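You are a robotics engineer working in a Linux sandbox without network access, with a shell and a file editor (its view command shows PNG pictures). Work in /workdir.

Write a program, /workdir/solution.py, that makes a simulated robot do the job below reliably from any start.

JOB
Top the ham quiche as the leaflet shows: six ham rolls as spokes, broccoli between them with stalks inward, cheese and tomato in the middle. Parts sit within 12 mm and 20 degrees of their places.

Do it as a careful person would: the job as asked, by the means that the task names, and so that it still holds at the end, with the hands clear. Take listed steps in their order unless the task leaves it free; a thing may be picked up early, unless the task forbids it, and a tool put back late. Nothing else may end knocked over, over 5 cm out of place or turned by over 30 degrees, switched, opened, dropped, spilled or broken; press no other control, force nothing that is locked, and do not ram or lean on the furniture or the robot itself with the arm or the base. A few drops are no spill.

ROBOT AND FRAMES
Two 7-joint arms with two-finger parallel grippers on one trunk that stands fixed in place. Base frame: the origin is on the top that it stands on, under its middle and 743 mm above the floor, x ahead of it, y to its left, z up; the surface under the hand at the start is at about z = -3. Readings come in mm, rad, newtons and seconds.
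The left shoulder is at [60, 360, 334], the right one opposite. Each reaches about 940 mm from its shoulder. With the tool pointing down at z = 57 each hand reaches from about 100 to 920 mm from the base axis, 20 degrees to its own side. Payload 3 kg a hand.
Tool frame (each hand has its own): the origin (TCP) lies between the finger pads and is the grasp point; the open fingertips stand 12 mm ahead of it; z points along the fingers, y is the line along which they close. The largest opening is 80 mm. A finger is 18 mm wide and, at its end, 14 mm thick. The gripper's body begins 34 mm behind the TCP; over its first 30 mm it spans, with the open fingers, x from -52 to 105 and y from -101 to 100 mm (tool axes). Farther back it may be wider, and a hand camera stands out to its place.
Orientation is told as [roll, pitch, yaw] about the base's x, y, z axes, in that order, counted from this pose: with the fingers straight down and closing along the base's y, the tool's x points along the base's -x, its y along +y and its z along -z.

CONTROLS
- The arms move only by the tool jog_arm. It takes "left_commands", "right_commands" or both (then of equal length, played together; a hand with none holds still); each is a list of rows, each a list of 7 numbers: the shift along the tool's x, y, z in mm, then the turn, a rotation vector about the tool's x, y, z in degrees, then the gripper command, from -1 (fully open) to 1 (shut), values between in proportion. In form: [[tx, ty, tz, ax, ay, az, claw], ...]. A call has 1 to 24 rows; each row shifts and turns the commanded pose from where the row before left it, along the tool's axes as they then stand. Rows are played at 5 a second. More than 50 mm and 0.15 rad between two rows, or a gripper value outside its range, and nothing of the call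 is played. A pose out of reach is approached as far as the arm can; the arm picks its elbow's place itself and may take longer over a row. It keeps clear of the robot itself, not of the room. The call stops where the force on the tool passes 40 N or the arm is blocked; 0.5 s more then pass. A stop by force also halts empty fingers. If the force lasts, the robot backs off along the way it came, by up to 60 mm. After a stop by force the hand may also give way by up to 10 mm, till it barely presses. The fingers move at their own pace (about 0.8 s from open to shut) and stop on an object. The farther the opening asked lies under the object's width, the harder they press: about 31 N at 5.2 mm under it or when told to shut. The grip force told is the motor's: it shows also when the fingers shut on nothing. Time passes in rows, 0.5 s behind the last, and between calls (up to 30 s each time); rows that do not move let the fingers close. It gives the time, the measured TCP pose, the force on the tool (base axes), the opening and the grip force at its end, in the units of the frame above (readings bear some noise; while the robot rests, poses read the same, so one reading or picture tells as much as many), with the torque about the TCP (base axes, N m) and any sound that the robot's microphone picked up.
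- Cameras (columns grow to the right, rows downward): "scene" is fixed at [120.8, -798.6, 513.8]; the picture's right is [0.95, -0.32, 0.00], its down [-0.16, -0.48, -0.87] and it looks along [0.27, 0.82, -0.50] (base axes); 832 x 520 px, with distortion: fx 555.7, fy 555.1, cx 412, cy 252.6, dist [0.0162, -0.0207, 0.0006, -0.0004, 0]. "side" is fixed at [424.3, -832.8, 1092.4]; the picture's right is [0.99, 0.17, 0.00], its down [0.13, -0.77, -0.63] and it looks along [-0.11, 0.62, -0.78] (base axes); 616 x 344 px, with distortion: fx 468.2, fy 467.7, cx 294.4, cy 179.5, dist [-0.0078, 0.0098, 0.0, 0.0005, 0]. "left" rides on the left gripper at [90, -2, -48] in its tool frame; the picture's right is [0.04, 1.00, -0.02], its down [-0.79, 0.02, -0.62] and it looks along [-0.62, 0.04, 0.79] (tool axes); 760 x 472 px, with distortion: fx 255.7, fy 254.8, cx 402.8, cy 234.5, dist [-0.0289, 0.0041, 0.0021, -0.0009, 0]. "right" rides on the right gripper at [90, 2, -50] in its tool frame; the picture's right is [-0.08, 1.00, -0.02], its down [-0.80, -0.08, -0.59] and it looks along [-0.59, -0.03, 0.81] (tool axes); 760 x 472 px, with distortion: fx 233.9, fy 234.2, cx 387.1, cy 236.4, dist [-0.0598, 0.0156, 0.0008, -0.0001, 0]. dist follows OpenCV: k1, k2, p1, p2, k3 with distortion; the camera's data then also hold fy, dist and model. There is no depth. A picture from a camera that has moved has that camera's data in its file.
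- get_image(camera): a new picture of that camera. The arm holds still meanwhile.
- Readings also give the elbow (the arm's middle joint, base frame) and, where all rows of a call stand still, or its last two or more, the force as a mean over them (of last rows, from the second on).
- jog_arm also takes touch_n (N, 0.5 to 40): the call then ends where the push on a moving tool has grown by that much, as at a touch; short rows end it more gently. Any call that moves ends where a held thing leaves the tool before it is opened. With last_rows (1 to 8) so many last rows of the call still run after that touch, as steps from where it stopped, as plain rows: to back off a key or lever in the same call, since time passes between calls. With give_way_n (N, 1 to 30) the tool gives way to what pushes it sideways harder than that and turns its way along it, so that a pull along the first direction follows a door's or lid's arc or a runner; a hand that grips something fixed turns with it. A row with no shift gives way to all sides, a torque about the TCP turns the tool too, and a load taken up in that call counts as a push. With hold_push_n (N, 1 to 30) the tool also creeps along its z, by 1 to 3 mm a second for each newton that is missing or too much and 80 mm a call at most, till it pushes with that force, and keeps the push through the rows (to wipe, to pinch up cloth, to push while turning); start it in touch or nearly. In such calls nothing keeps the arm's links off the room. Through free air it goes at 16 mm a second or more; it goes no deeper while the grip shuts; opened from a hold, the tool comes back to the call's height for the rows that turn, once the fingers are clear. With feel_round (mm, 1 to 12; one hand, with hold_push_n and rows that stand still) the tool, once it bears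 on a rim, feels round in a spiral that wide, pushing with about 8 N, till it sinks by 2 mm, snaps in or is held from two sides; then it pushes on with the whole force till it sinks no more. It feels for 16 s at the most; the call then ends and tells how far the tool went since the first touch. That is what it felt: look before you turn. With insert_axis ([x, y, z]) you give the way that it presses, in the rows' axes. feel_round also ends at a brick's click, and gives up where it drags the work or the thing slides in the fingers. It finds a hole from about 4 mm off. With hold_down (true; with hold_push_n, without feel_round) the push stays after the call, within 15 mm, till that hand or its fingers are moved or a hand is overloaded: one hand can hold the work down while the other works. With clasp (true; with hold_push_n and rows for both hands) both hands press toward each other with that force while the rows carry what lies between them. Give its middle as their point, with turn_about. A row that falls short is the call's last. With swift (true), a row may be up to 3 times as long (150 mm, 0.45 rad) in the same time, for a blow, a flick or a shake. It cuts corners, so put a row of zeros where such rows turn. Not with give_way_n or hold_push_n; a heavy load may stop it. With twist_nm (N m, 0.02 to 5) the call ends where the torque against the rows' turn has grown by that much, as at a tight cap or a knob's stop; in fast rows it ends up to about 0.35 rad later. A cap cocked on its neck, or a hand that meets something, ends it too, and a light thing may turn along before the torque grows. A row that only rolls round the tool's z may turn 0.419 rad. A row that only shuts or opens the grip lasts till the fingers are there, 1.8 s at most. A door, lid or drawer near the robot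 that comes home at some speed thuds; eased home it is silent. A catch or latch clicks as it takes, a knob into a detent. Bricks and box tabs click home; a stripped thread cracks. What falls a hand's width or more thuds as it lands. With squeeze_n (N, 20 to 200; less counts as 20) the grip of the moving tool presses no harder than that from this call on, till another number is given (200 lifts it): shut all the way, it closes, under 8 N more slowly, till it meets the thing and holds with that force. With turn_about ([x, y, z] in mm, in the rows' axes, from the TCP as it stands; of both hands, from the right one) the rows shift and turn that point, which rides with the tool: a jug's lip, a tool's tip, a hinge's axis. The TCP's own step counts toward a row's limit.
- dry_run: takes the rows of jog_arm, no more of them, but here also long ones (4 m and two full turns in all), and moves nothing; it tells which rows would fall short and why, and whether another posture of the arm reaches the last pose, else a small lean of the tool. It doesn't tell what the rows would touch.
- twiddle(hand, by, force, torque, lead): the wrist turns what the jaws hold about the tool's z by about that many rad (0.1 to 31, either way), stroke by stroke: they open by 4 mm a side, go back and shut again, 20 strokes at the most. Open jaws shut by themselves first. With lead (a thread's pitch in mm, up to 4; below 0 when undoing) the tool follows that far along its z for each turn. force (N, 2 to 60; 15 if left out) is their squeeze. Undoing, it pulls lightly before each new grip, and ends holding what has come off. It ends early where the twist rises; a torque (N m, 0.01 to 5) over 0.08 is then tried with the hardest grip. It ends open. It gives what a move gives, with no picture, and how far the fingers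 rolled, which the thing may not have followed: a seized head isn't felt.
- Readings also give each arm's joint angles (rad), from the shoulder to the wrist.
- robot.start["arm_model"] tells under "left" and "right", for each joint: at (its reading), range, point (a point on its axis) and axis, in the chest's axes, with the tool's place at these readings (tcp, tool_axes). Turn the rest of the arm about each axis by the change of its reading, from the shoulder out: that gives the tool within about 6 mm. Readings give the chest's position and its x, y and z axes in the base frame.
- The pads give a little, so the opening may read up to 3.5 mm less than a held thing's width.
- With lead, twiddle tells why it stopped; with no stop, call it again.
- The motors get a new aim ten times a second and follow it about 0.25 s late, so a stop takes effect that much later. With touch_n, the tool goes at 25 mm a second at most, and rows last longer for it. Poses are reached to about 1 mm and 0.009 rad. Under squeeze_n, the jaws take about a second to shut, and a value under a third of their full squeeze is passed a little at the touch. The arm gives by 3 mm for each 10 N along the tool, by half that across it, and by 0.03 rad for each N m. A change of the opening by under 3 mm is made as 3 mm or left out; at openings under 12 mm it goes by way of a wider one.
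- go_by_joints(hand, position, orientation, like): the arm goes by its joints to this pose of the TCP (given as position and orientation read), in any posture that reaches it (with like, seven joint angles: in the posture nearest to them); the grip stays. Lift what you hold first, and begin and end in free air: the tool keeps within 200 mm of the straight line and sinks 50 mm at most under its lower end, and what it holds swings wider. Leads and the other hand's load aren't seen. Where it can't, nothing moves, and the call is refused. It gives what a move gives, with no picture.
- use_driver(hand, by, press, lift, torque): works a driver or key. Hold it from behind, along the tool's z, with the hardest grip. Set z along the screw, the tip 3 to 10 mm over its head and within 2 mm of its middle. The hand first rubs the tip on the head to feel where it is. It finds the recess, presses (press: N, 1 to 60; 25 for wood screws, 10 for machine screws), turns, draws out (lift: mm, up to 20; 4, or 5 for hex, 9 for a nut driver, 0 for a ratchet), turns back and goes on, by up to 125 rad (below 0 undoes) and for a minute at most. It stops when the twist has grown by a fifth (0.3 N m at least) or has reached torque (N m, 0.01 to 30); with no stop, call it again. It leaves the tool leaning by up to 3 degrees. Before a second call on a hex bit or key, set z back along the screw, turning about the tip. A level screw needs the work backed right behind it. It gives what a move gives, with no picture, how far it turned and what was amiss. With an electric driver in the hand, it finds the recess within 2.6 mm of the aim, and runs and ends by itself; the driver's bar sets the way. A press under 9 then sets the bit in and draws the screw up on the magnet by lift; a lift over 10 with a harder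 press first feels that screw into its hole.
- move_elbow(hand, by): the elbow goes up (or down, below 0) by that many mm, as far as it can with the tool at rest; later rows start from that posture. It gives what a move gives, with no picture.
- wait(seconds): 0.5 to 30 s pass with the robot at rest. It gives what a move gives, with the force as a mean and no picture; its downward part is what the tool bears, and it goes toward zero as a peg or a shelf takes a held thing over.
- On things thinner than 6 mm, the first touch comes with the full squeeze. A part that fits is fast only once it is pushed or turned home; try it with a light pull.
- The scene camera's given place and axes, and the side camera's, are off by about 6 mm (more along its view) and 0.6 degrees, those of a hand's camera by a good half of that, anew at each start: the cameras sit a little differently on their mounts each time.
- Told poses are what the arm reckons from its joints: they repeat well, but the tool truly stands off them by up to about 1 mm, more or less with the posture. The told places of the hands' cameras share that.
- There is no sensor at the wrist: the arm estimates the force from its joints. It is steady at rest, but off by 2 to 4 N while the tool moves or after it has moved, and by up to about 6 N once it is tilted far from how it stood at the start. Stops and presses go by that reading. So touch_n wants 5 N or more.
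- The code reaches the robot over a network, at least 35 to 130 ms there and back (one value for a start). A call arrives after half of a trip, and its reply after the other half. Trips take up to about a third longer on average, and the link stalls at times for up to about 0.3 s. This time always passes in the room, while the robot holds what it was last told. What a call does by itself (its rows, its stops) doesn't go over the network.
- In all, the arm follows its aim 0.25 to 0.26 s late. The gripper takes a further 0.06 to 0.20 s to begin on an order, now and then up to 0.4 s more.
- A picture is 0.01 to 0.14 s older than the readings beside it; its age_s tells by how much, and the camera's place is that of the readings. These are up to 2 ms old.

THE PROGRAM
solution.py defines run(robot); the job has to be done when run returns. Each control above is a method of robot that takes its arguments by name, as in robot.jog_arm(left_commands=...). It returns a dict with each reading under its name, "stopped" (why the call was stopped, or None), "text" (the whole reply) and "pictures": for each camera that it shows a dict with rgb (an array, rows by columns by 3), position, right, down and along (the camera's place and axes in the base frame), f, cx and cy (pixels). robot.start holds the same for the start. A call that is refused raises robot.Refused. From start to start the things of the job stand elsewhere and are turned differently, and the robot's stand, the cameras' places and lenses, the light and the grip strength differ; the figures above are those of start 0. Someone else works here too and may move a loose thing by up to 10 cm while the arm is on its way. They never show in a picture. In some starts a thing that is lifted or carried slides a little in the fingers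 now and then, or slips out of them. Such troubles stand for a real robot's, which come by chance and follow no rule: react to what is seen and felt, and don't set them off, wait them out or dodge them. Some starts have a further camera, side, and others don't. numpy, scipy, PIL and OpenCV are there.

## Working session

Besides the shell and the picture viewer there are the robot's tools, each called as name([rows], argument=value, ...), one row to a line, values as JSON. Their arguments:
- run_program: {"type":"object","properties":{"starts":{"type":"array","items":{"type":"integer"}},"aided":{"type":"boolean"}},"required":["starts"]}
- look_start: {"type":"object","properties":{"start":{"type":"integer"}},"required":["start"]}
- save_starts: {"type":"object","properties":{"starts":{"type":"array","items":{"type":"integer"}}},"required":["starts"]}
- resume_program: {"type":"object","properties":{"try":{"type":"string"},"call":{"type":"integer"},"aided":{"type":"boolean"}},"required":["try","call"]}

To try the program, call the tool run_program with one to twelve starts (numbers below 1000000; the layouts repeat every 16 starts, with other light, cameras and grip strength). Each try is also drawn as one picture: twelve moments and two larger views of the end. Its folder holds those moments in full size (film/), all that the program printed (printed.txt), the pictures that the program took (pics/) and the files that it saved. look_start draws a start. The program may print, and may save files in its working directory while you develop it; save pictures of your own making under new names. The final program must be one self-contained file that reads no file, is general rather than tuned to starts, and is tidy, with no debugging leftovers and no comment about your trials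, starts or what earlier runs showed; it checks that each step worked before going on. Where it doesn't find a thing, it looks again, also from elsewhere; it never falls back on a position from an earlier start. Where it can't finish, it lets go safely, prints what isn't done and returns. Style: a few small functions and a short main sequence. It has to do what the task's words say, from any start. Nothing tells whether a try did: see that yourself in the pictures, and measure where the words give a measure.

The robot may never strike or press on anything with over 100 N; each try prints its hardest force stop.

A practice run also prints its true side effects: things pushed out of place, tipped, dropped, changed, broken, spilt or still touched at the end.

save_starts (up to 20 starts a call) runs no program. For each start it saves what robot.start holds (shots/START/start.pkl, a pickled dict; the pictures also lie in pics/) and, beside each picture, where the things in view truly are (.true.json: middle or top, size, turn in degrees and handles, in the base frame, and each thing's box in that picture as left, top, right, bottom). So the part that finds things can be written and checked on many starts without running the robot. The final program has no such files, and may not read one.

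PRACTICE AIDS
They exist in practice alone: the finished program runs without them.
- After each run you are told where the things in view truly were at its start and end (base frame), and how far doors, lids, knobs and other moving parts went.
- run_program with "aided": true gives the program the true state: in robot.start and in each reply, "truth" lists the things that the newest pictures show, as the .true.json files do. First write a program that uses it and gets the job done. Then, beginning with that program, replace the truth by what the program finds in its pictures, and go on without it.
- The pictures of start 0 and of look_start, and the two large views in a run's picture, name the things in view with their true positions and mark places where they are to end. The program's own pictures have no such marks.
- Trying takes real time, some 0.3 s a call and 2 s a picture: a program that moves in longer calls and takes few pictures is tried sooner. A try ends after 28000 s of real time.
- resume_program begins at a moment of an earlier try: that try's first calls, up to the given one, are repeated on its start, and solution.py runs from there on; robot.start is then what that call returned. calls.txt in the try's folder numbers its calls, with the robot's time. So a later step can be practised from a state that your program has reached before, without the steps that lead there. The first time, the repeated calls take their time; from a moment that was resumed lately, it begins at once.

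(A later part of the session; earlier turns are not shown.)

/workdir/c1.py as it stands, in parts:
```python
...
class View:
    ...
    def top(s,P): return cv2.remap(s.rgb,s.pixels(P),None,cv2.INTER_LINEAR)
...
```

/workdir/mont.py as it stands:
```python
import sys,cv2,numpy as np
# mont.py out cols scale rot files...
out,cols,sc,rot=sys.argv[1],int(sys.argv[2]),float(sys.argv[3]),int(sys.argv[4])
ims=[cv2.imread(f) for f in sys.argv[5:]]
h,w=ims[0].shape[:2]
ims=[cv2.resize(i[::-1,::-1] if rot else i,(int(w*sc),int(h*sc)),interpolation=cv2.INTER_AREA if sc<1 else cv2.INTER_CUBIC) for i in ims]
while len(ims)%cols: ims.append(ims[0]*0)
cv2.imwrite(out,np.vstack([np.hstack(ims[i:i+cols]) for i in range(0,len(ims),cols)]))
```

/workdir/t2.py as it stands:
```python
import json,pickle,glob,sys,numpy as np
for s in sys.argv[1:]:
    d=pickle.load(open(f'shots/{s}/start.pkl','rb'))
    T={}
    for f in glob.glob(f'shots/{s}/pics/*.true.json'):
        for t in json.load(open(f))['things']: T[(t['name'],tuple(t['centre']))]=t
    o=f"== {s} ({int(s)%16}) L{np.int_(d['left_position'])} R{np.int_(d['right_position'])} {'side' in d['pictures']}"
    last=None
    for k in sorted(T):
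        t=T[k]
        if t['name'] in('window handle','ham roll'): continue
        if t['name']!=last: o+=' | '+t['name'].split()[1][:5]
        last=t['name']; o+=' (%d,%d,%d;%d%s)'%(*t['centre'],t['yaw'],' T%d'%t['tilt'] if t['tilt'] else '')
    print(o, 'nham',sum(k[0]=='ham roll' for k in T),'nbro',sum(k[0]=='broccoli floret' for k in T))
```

View /workdir/a.png

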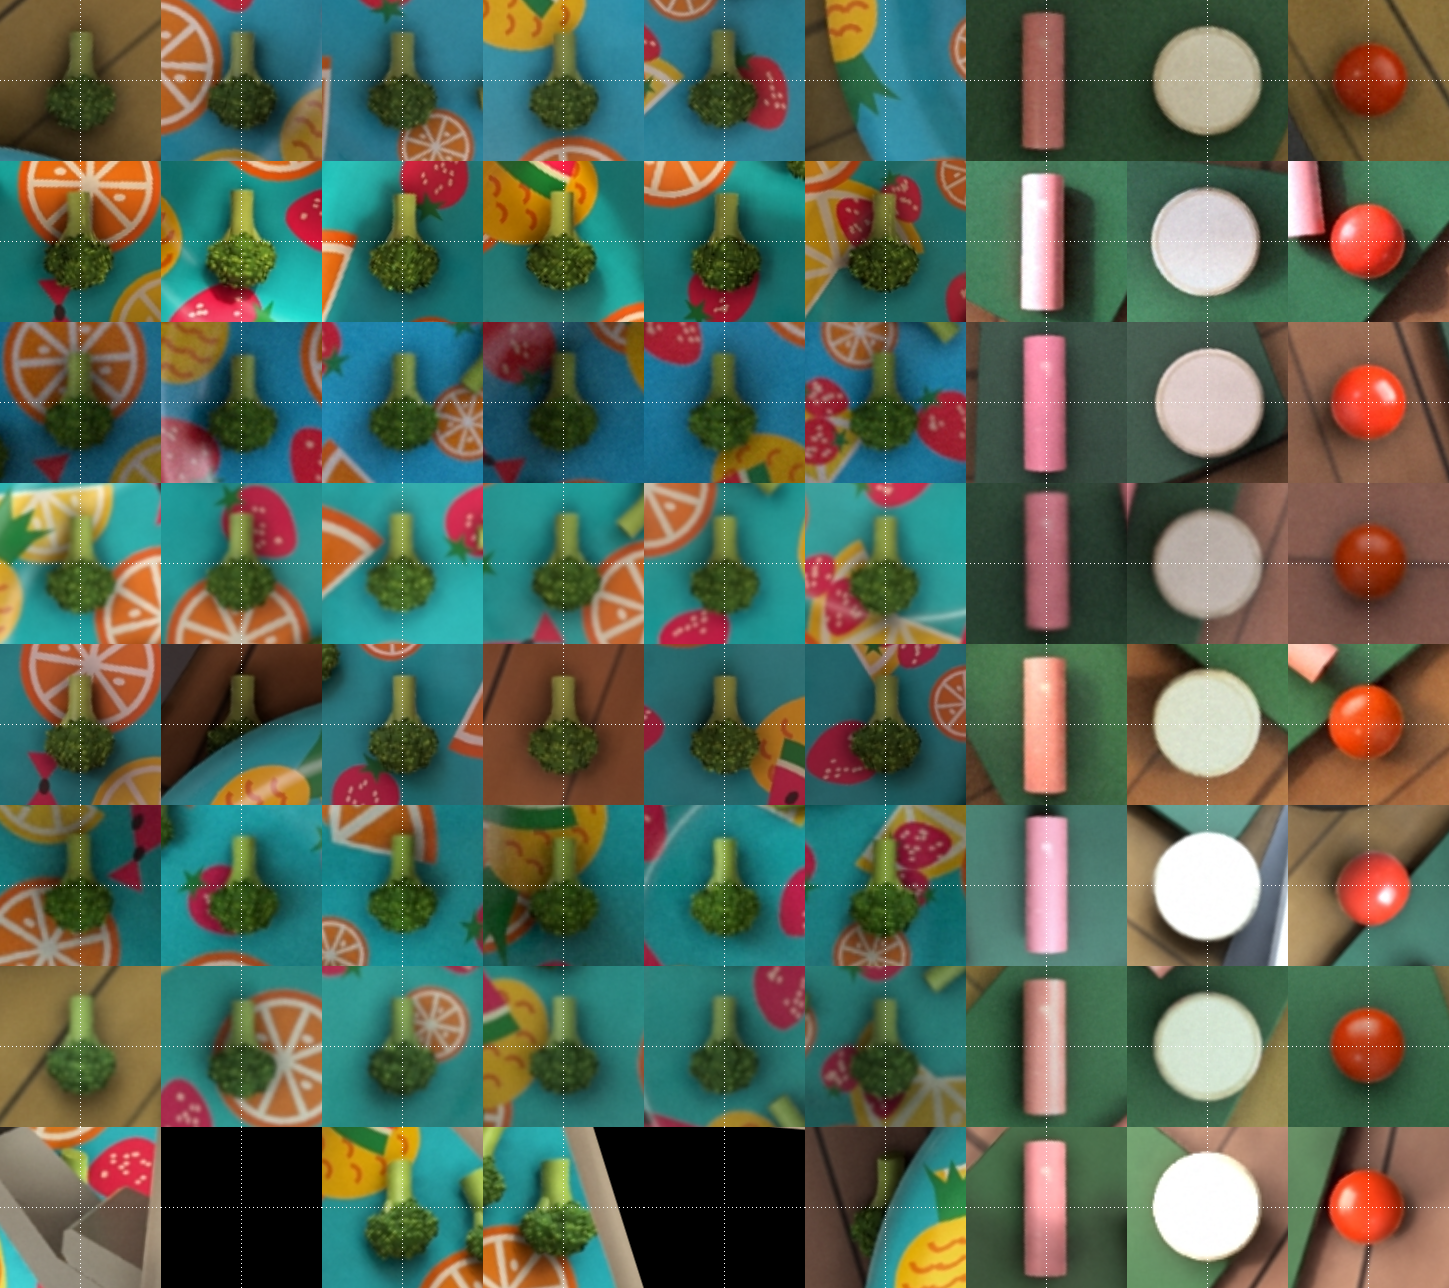

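```bash
cd /workdir
cat > lib2.py <<'E'
import numpy as np, cv2, pickle, time
from scipy.spatial.transform import Rotation
log=open('log.txt','w')
def P(*a): print(*a,file=log,flush=True)
DOWN=np.diag([-1.,1,-1])
def wrap(a,period=360): return (a+period/2)%period-period/2
def axes(pose): return Rotation.from_euler('yz',[pose[4],pose[3]],degrees=True).as_matrix()@DOWN
class Arm:
    def __init__(s,robot,name,side):
        s.robot,s.name,s.side=robot,name,side; s.r=robot.start; s.open=80.
    def read(s,k): return np.array(s.r[s.name+'_'+k])
    def unwound(s,p):
        p=np.array(p,float); m=np.degrees(np.arctan2(p[1]-360*s.side,p[0]-60))-45*s.side; p[3]=m+wrap(p[3]-m); return p
    @property
    def pose(s): return s.unwound([*s.read('position'),*np.degrees(s.read('orientation'))[:0:-1]])
    def rows(s,way,step,turn):
        rows=[];a=s.pose;R=Rotation.from_euler('xyz',s.read('orientation')).as_matrix()@DOWN
        for goal in map(s.unwound,way):
            d=goal-a
            n=int(max(np.linalg.norm(d[:3])/step,np.linalg.norm(d[3:])/turn))+1
            for b in np.linspace(a,goal,n+1)[1:]:
                rows.append(np.r_[R.T@(b-a)[:3],Rotation.from_matrix(R.T@axes(b)).as_rotvec(degrees=True),1-s.open/40].tolist()); a=b; R=axes(b)
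        return rows
    def ask(s,*way): return s.robot.dry_run(**{s.name+'_commands':s.rows(way,1000,60)})['text']
    def can(s,*way): return 'every row' in s.ask(*way)
    def go(s,*way,step=45,**kw):
        rows=s.rows(way,step,8)
        for i in range(0,len(rows),24):
            s.r=s.robot.jog_arm(**{s.name+'_commands':rows[i:i+24]},**kw)
            if s.r['stopped']: P('STOP',s.r['stopped']); return False
        e=s.pose-s.unwound(way[-1])
        P('off' if np.linalg.norm(e[:3])>3 else 'at',s.name,np.round(way[-1]),e.round(2)); return True
    def pic(s):
        s.ri=s.robot.get_image(camera=s.name); return s.ri['pictures'][s.name]
def eye(x,y,z,yaw,pitch):
    p=np.array([x,y,z,yaw,pitch],float); p[:3]-=axes(p)@[90,0,-49]; return p
def aim(x,y,d,yaw,pitch):
    p=np.array([x,y,20,yaw,pitch],float); return eye(*(p[:3]-d*(axes(p)@[-.6,0,.8])),yaw,pitch)
park=lambda A:[230,A.side*650,400,A.side*60,0]
E
cat lib2.py > solution.py; cat >> solution.py <<'E'
def run(robot):
    R,L=Arm(robot,'right',-1),Arm(robot,'left',1)
    for A in (R,L): A.go([*A.pose[:2],400,0,0])
    for A in (R,L): A.go([380,A.side*360,400,0,0])
    D=[]
    R.open=30
    R.go([330,-110,250,0,0])
    L.go([330,200,300,-90,0],eye(330,130,240,-90,-45))
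    for yaw in (0,90):
        R.go([330,-110,250,yaw,0]); D.append((L.pic(),R.pose))
    pickle.dump(D,open('data.pkl','wb'))
    L.go([330,200,300,-90,0],[380,360,400,0,0])
    R.go([330,-400,250,0,0])
    for pitch in (0,40,50,60,70):
        R.go([330,-480,100,-24,pitch]); R.go([330,-480,55,-24,pitch]); R.go([330,-480,0,-24,pitch],step=1.2,touch_n=5)
        print(pitch,R.pose.round(1),R.read('wrist_force'),R.read('torque'),R.r['stopped'])
        R.go([330,-480,100,-24,pitch])
E
python3 t2.py 15
```

```text
== 15 (15) L[545 392 261] R[562 -57 323] True | flore (209,566,8;-92) (273,403,12;-63) (308,480,12;-137) (340,378,12;-122) (347,450,12;40) (358,505,12;115) | tomat (181,-93,8;-57) | chees (393,-269,16;133) | quich (348,104,23;-70) | leafl (586,141,132;-85) nham 6 nbro 6
```

run_program(starts=[15], aided=true)

```text
start 15: the program ran to its end; ended at 89 s after 37 calls; force stops 0; side effects: none; picture: runs/015_start15/film.png
truly, at the start (base frame, mm): ham quiche middle [348.0, 104.0, 23.0], turned -70.0 degrees; broccoli floret middle [308.0, 480.0, 12.0], turned -137.0 degrees; broccoli floret middle [209.0, 566.0, 8.0], turned -92.0 degrees; broccoli floret middle [273.0, 403.0, 12.0], turned -63.0 degrees; broccoli floret middle [358.0, 505.0, 12.0], turned 115.0 degrees; broccoli floret middle [347.0, 450.0, 12.0], turned 40.0 degrees; broccoli floret middle [340.0, 378.0, 12.0], turned -122.0 degrees; ham roll middle [282.0, -71.0, 17.0], turned 49.0 degrees; ham roll middle [295.0, -132.0, 17.0], turned 169.0 degrees; ham roll middle [286.0, -187.0, 17.0], turned 107.0 degrees; ham roll middle [371.0, -83.0, 17.0], turned -130.0 degrees; ham roll middle [386.0, -125.0, 17.0], turned -128.0 degrees; ham roll middle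 [354.0, -183.0, 17.0], turned 169.0 degrees; goat cheese round middle [393.0, -269.0, 16.0], turned 133.0 degrees; cherry tomato half middle [181.0, -93.0, 8.0], turned -57.0 degrees; quiche leaflet middle [586.0, 141.0, 132.0], turned -85.0 degrees
truly, at the end (base frame, mm): ham quiche middle [348.0, 104.0, 23.0], turned -70.0 degrees; broccoli floret middle [308.0, 480.0, 12.0], turned -137.0 degrees; broccoli floret middle [209.0, 566.0, 8.0], turned -92.0 degrees; broccoli floret middle [273.0, 403.0, 12.0], turned -63.0 degrees; broccoli floret middle [358.0, 505.0, 12.0], turned 115.0 degrees; broccoli floret middle [347.0, 450.0, 12.0], turned 40.0 degrees; broccoli floret middle [340.0, 378.0, 12.0], turned -122.0 degrees; ham roll middle [282.0, -71.0, 17.0], turned 49.0 degrees; ham roll middle [295.0, -132.0, 17.0], turned 169.0 degrees; ham roll middle [286.0, -187.0, 17.0], turned 107.0 degrees; ham roll middle [371.0, -83.0, 17.0], turned -130.0 degrees; ham roll middle [386.0, -125.0, 17.0], turned -128.0 degrees; ham roll middle [354.0, -183.0, 17.0], turned 169.0 degrees; goat cheese round middle [393.0, -269.0, 16.0], turned 133.0 degrees; cherry tomato half middle [181.0, -93.0, 8.0], turned -57.0 degrees; ham board middle [324.0, -176.0, 4.0], turned -92.0 degrees
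truly, parts that move: window handle turns from 0 (shut) to 90 (open) degrees: 0 at the start, 0 to 0 on the way, 0 at the end
0 [ 329.4 -479.9   11.5  -24.2    0. ] [0.5 0.1 0.4] [0.03 0.17 0.13] stopped in row 14 (right hand): the force on the tool changed by as much as was asked; the commanded pose now lies on the row's line, as far along as the tool got
40 [ 331.  -480.5   14.6  -24.    39.8] [ 1.1  0.8 -0.3] [-0.2   0.32  0.11] stopped in row 12 (right hand): the force on the tool changed by as much as was asked; the commanded pose now lies on the row's line, as far along as the tool got
50 [ 332.4 -480.3   13.8  -23.9   50.3] [-0.6  1.  -1.8] [-0.19  0.17  0.13] stopped in row 15 (right hand): the force on the tool changed by as much as was asked; the commanded pose now lies on the row's line, as far along as the tool got
60 [ 329.7 -479.9   12.9  -23.3   60.1] [-0.1 -0.1  1.7] [-0.29  0.    0.06] stopped in row 14 (right hand): the force on the tool changed by as much as was asked; the commanded pose now lies on the row's line, as far along as the tool got
70 [ 330.1 -480.    11.6  -23.6   69.9] [-2.   0.1  0.1] [-0.06  0.1  -0.09] stopped in row 15 (right hand): the force on the tool changed by as much as was asked; the commanded pose now lies on the row's line, as far along as the tool got
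```

```bash
cd /workdir && cat runs/015_start15/log.txt | head -20; python3 - <<'E'
from c1 import *
D=pickle.load(open('runs/015_start15/data.pkl','rb'))
ims=[]
for pic,pose in D:
    v=View(pic); a=np.arange(-120,120,1/3); b=np.arange(200,-30,-1/3); X,Z=np.meshgrid(a,b)
    im=v.top(np.dstack([X+pose[0],X*0+pose[1],Z+pose[2]])).copy()
    im[::30,::3]=(0,255,0); im[::3,::30]=(0,255,0); im[600]=(255,0,0); im[:,360]=(255,0,0)
    ims.append(im)
cv2.imwrite('a.png',np.hstack(ims)[...,::-1])
E
```

```text
at right [563. -57. 400.   0.   0.] [-0.4  -0.2   0.3  -0.11  0.  ]
at left [545. 393. 400.   0.   0.] [-0.6  -0.2   0.1  -0.11 -0.11]
at right [ 380 -360  400    0    0] [ 1.5  0.3 -0.1  0.   0. ]
at left [380 360 400   0   0] [ 0.7  -0.1  -0.1   0.   -0.11]
at right [ 330 -110  250    0    0] [-0.9   0.3   0.2  -0.11  0.11]
at left [330.  32. 269. -90. -45.] [ 0.5  -0.11 -0.09 -0.01  0.08]
at right [ 330 -110  250    0    0] [-0.8  -1.    0.3  -0.11  0.11]
at right [ 330 -110  250   90    0] [ 0.1   0.6  -0.5   0.47  0.  ]
at left [380 360 400   0   0] [ 0.7  -0.1  -0.7   0.11  0.57]
at right [ 330 -400  250    0    0] [-1.3  -0.2  -0.4  -0.29 -0.23]
at right [ 330 -480  100  -24    0] [0.2  0.   0.8  0.16 0.11]
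at right [ 330 -480   55  -24    0] [-0.1   0.2  -0.1   0.16  0.  ]
STOP stopped in row 14 (right hand): the force on the tool changed by as much as was asked; the commanded pose now lies on the row's line, as far along as the tool got
at right [ 330 -480  100  -24    0] [ 0.4  -0.4  -0.1   0.22  0.29]
at right [ 330 -480  100  -24   40] [ 0.4   0.1   0.    0.39 -0.12]
at right [ 330 -480   55  -24   40] [-0.5   0.   -0.2  -0.47 -0.18]
STOP stopped in row 12 (right hand): the force on the tool changed by as much as was asked; the commanded pose now lies on the row's line, as far along as the tool got
at right [ 330 -480  100  -24   40] [-0.4  -0.3  -1.1   0.28 -0.18]
at right [ 330 -480  100  -24   50] [-0.4  -0.1   1.3  -0.35 -0.04]
at right [ 330 -480   55  -24   50] [-0.3   0.6  -1.    0.11  0.42]
```

View /workdir/a.png

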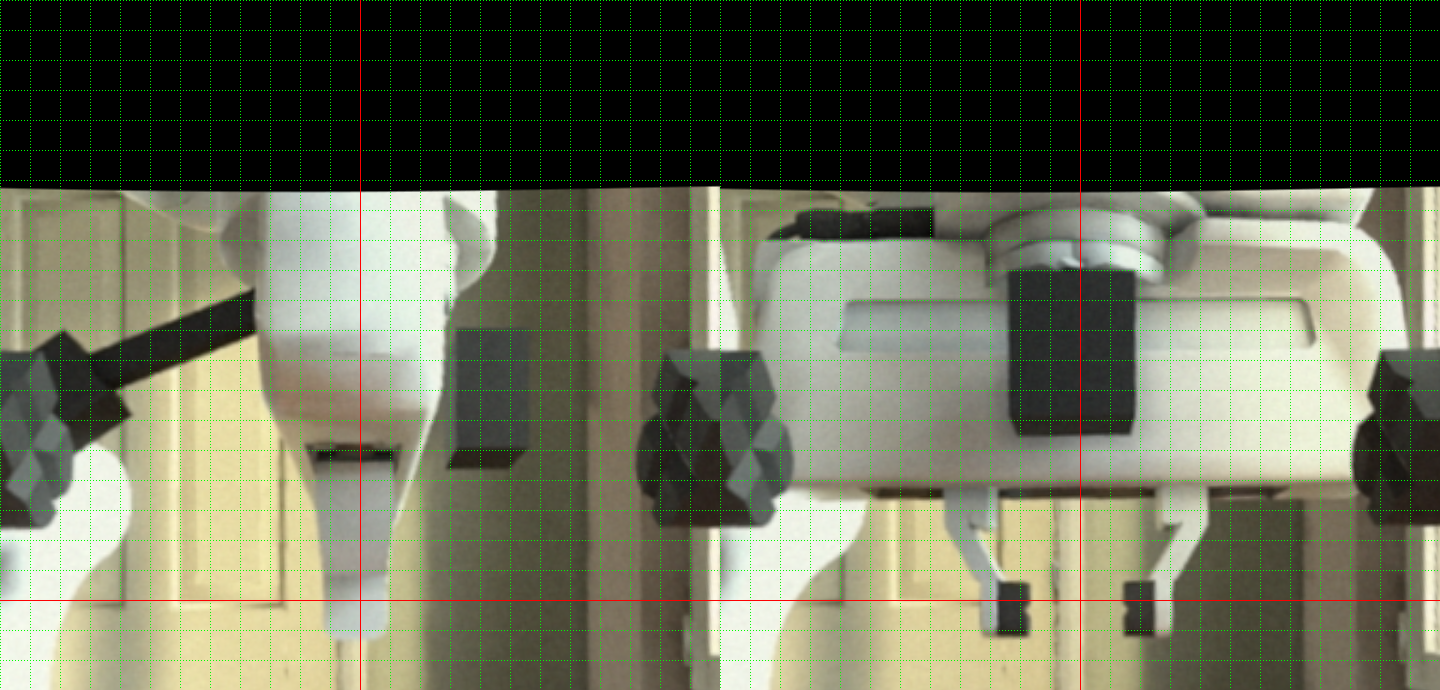

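```bash
cd /workdir && ls runs/015_start15/film && python3 mont.py a.png 3 0.8 0 runs/015_start15/film/0[5-9]* runs/015_start15/film/10*
```

```text
00_0s.png
01_6s.png
02_22s.png
03_29s.png
04_35s.png
05_40s.png
06_54s.png
07_59s.png
08_65s.png
09_73s.png
10_84s.png
11_89s.png
```

View /workdir/a.png

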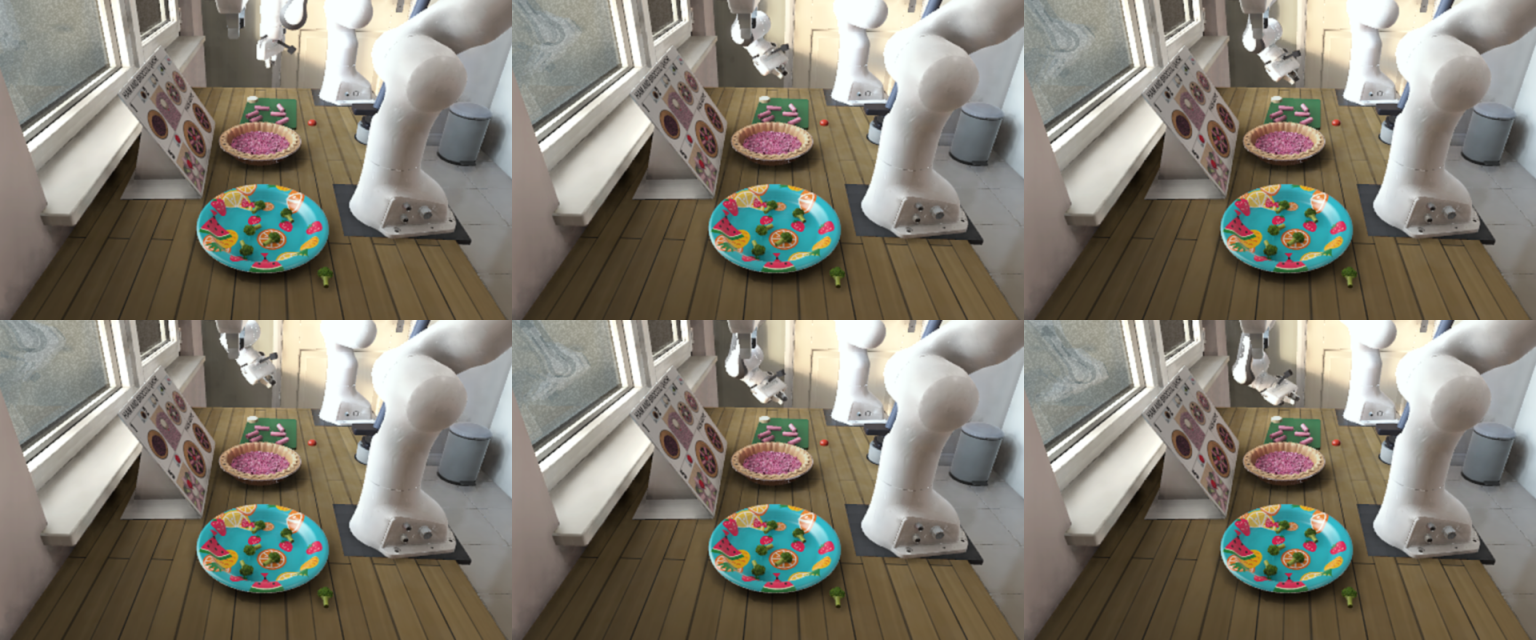

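```bash
cd /workdir
cat lib2.py > solution.py; cat >> solution.py <<'E'
def run(robot):
    arms=Arm(robot,'right',-1),Arm(robot,'left',1)
    D=[]; T={}
    def note(tr):
        for t in tr:
            k=[k for k in T if k[0]==t['name'] and np.hypot(k[1]-t['centre'][0],k[2]-t['centre'][1])<5]
            T[k[0] if k else (t['name'],*t['centre'][:2])]=t
    note(robot.start['truth'])
    def snap(A,tag,**kw):
        p=A.pic(); note(A.ri['truth']); D.append(dict(arm=A.name,tag=tag,pic=p,truth=A.ri['truth'],pose=A.pose,**kw))
    for A in arms: A.go([*A.pose[:2],400,0,0])
    for A in arms: A.go([380,A.side*360,400,0,0],park(A))
    Q=[t for t in T.values() if t['name']=='ham quiche'][0]['centre']
    for A in arms:
        A.go([340,A.side*480,380,0,10])
        for x,y,pitch in ((260,480,30),(340,380,8),(260,200,30),(340,110,8),(280,-40,25)):
            v=[x,y*A.side,320,0,pitch]
            if A.can(v): A.go(v); snap(A,'survey')
            else: P('no survey',v,A.ask(v))
        for yaw,pitch,d in ((0,28,220),(-50,5,230),(100,5,200),(170,10,260)):
            v=aim(*Q[:2],d,-A.side*yaw,pitch)
            if A.can(v): A.go(v); snap(A,'calib')
            else: P('no calib',A.name,yaw,pitch,A.ask(v))
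        hub=[Q[0]+30,Q[1],170,-A.side*20,15]
        A.go(hub)
        names=('broccoli floret',) if A.side>0 else ('ham roll','goat cheese round','cherry tomato half')
        for n in names:
          k=0
          for t in [t for t in T.values() if t['name']==n]:
            c=t['centre']; v=[c[0],c[1],Q[2]+70,wrap(t['yaw'],180) if n[0] in 'bh' else 0,0]
            A.open=45
            if k<(1 if n[0]=='h' else 3) and A.can(v,hub): A.go(v); snap(A,'close',target=t); A.go(hub); k+=1
        A.open=80
        A.go([340,A.side*300,380,0,10],park(A))
    pickle.dump((D,list(T.values())),open('data.pkl','wb'))
E
```

```text
(no output)
```

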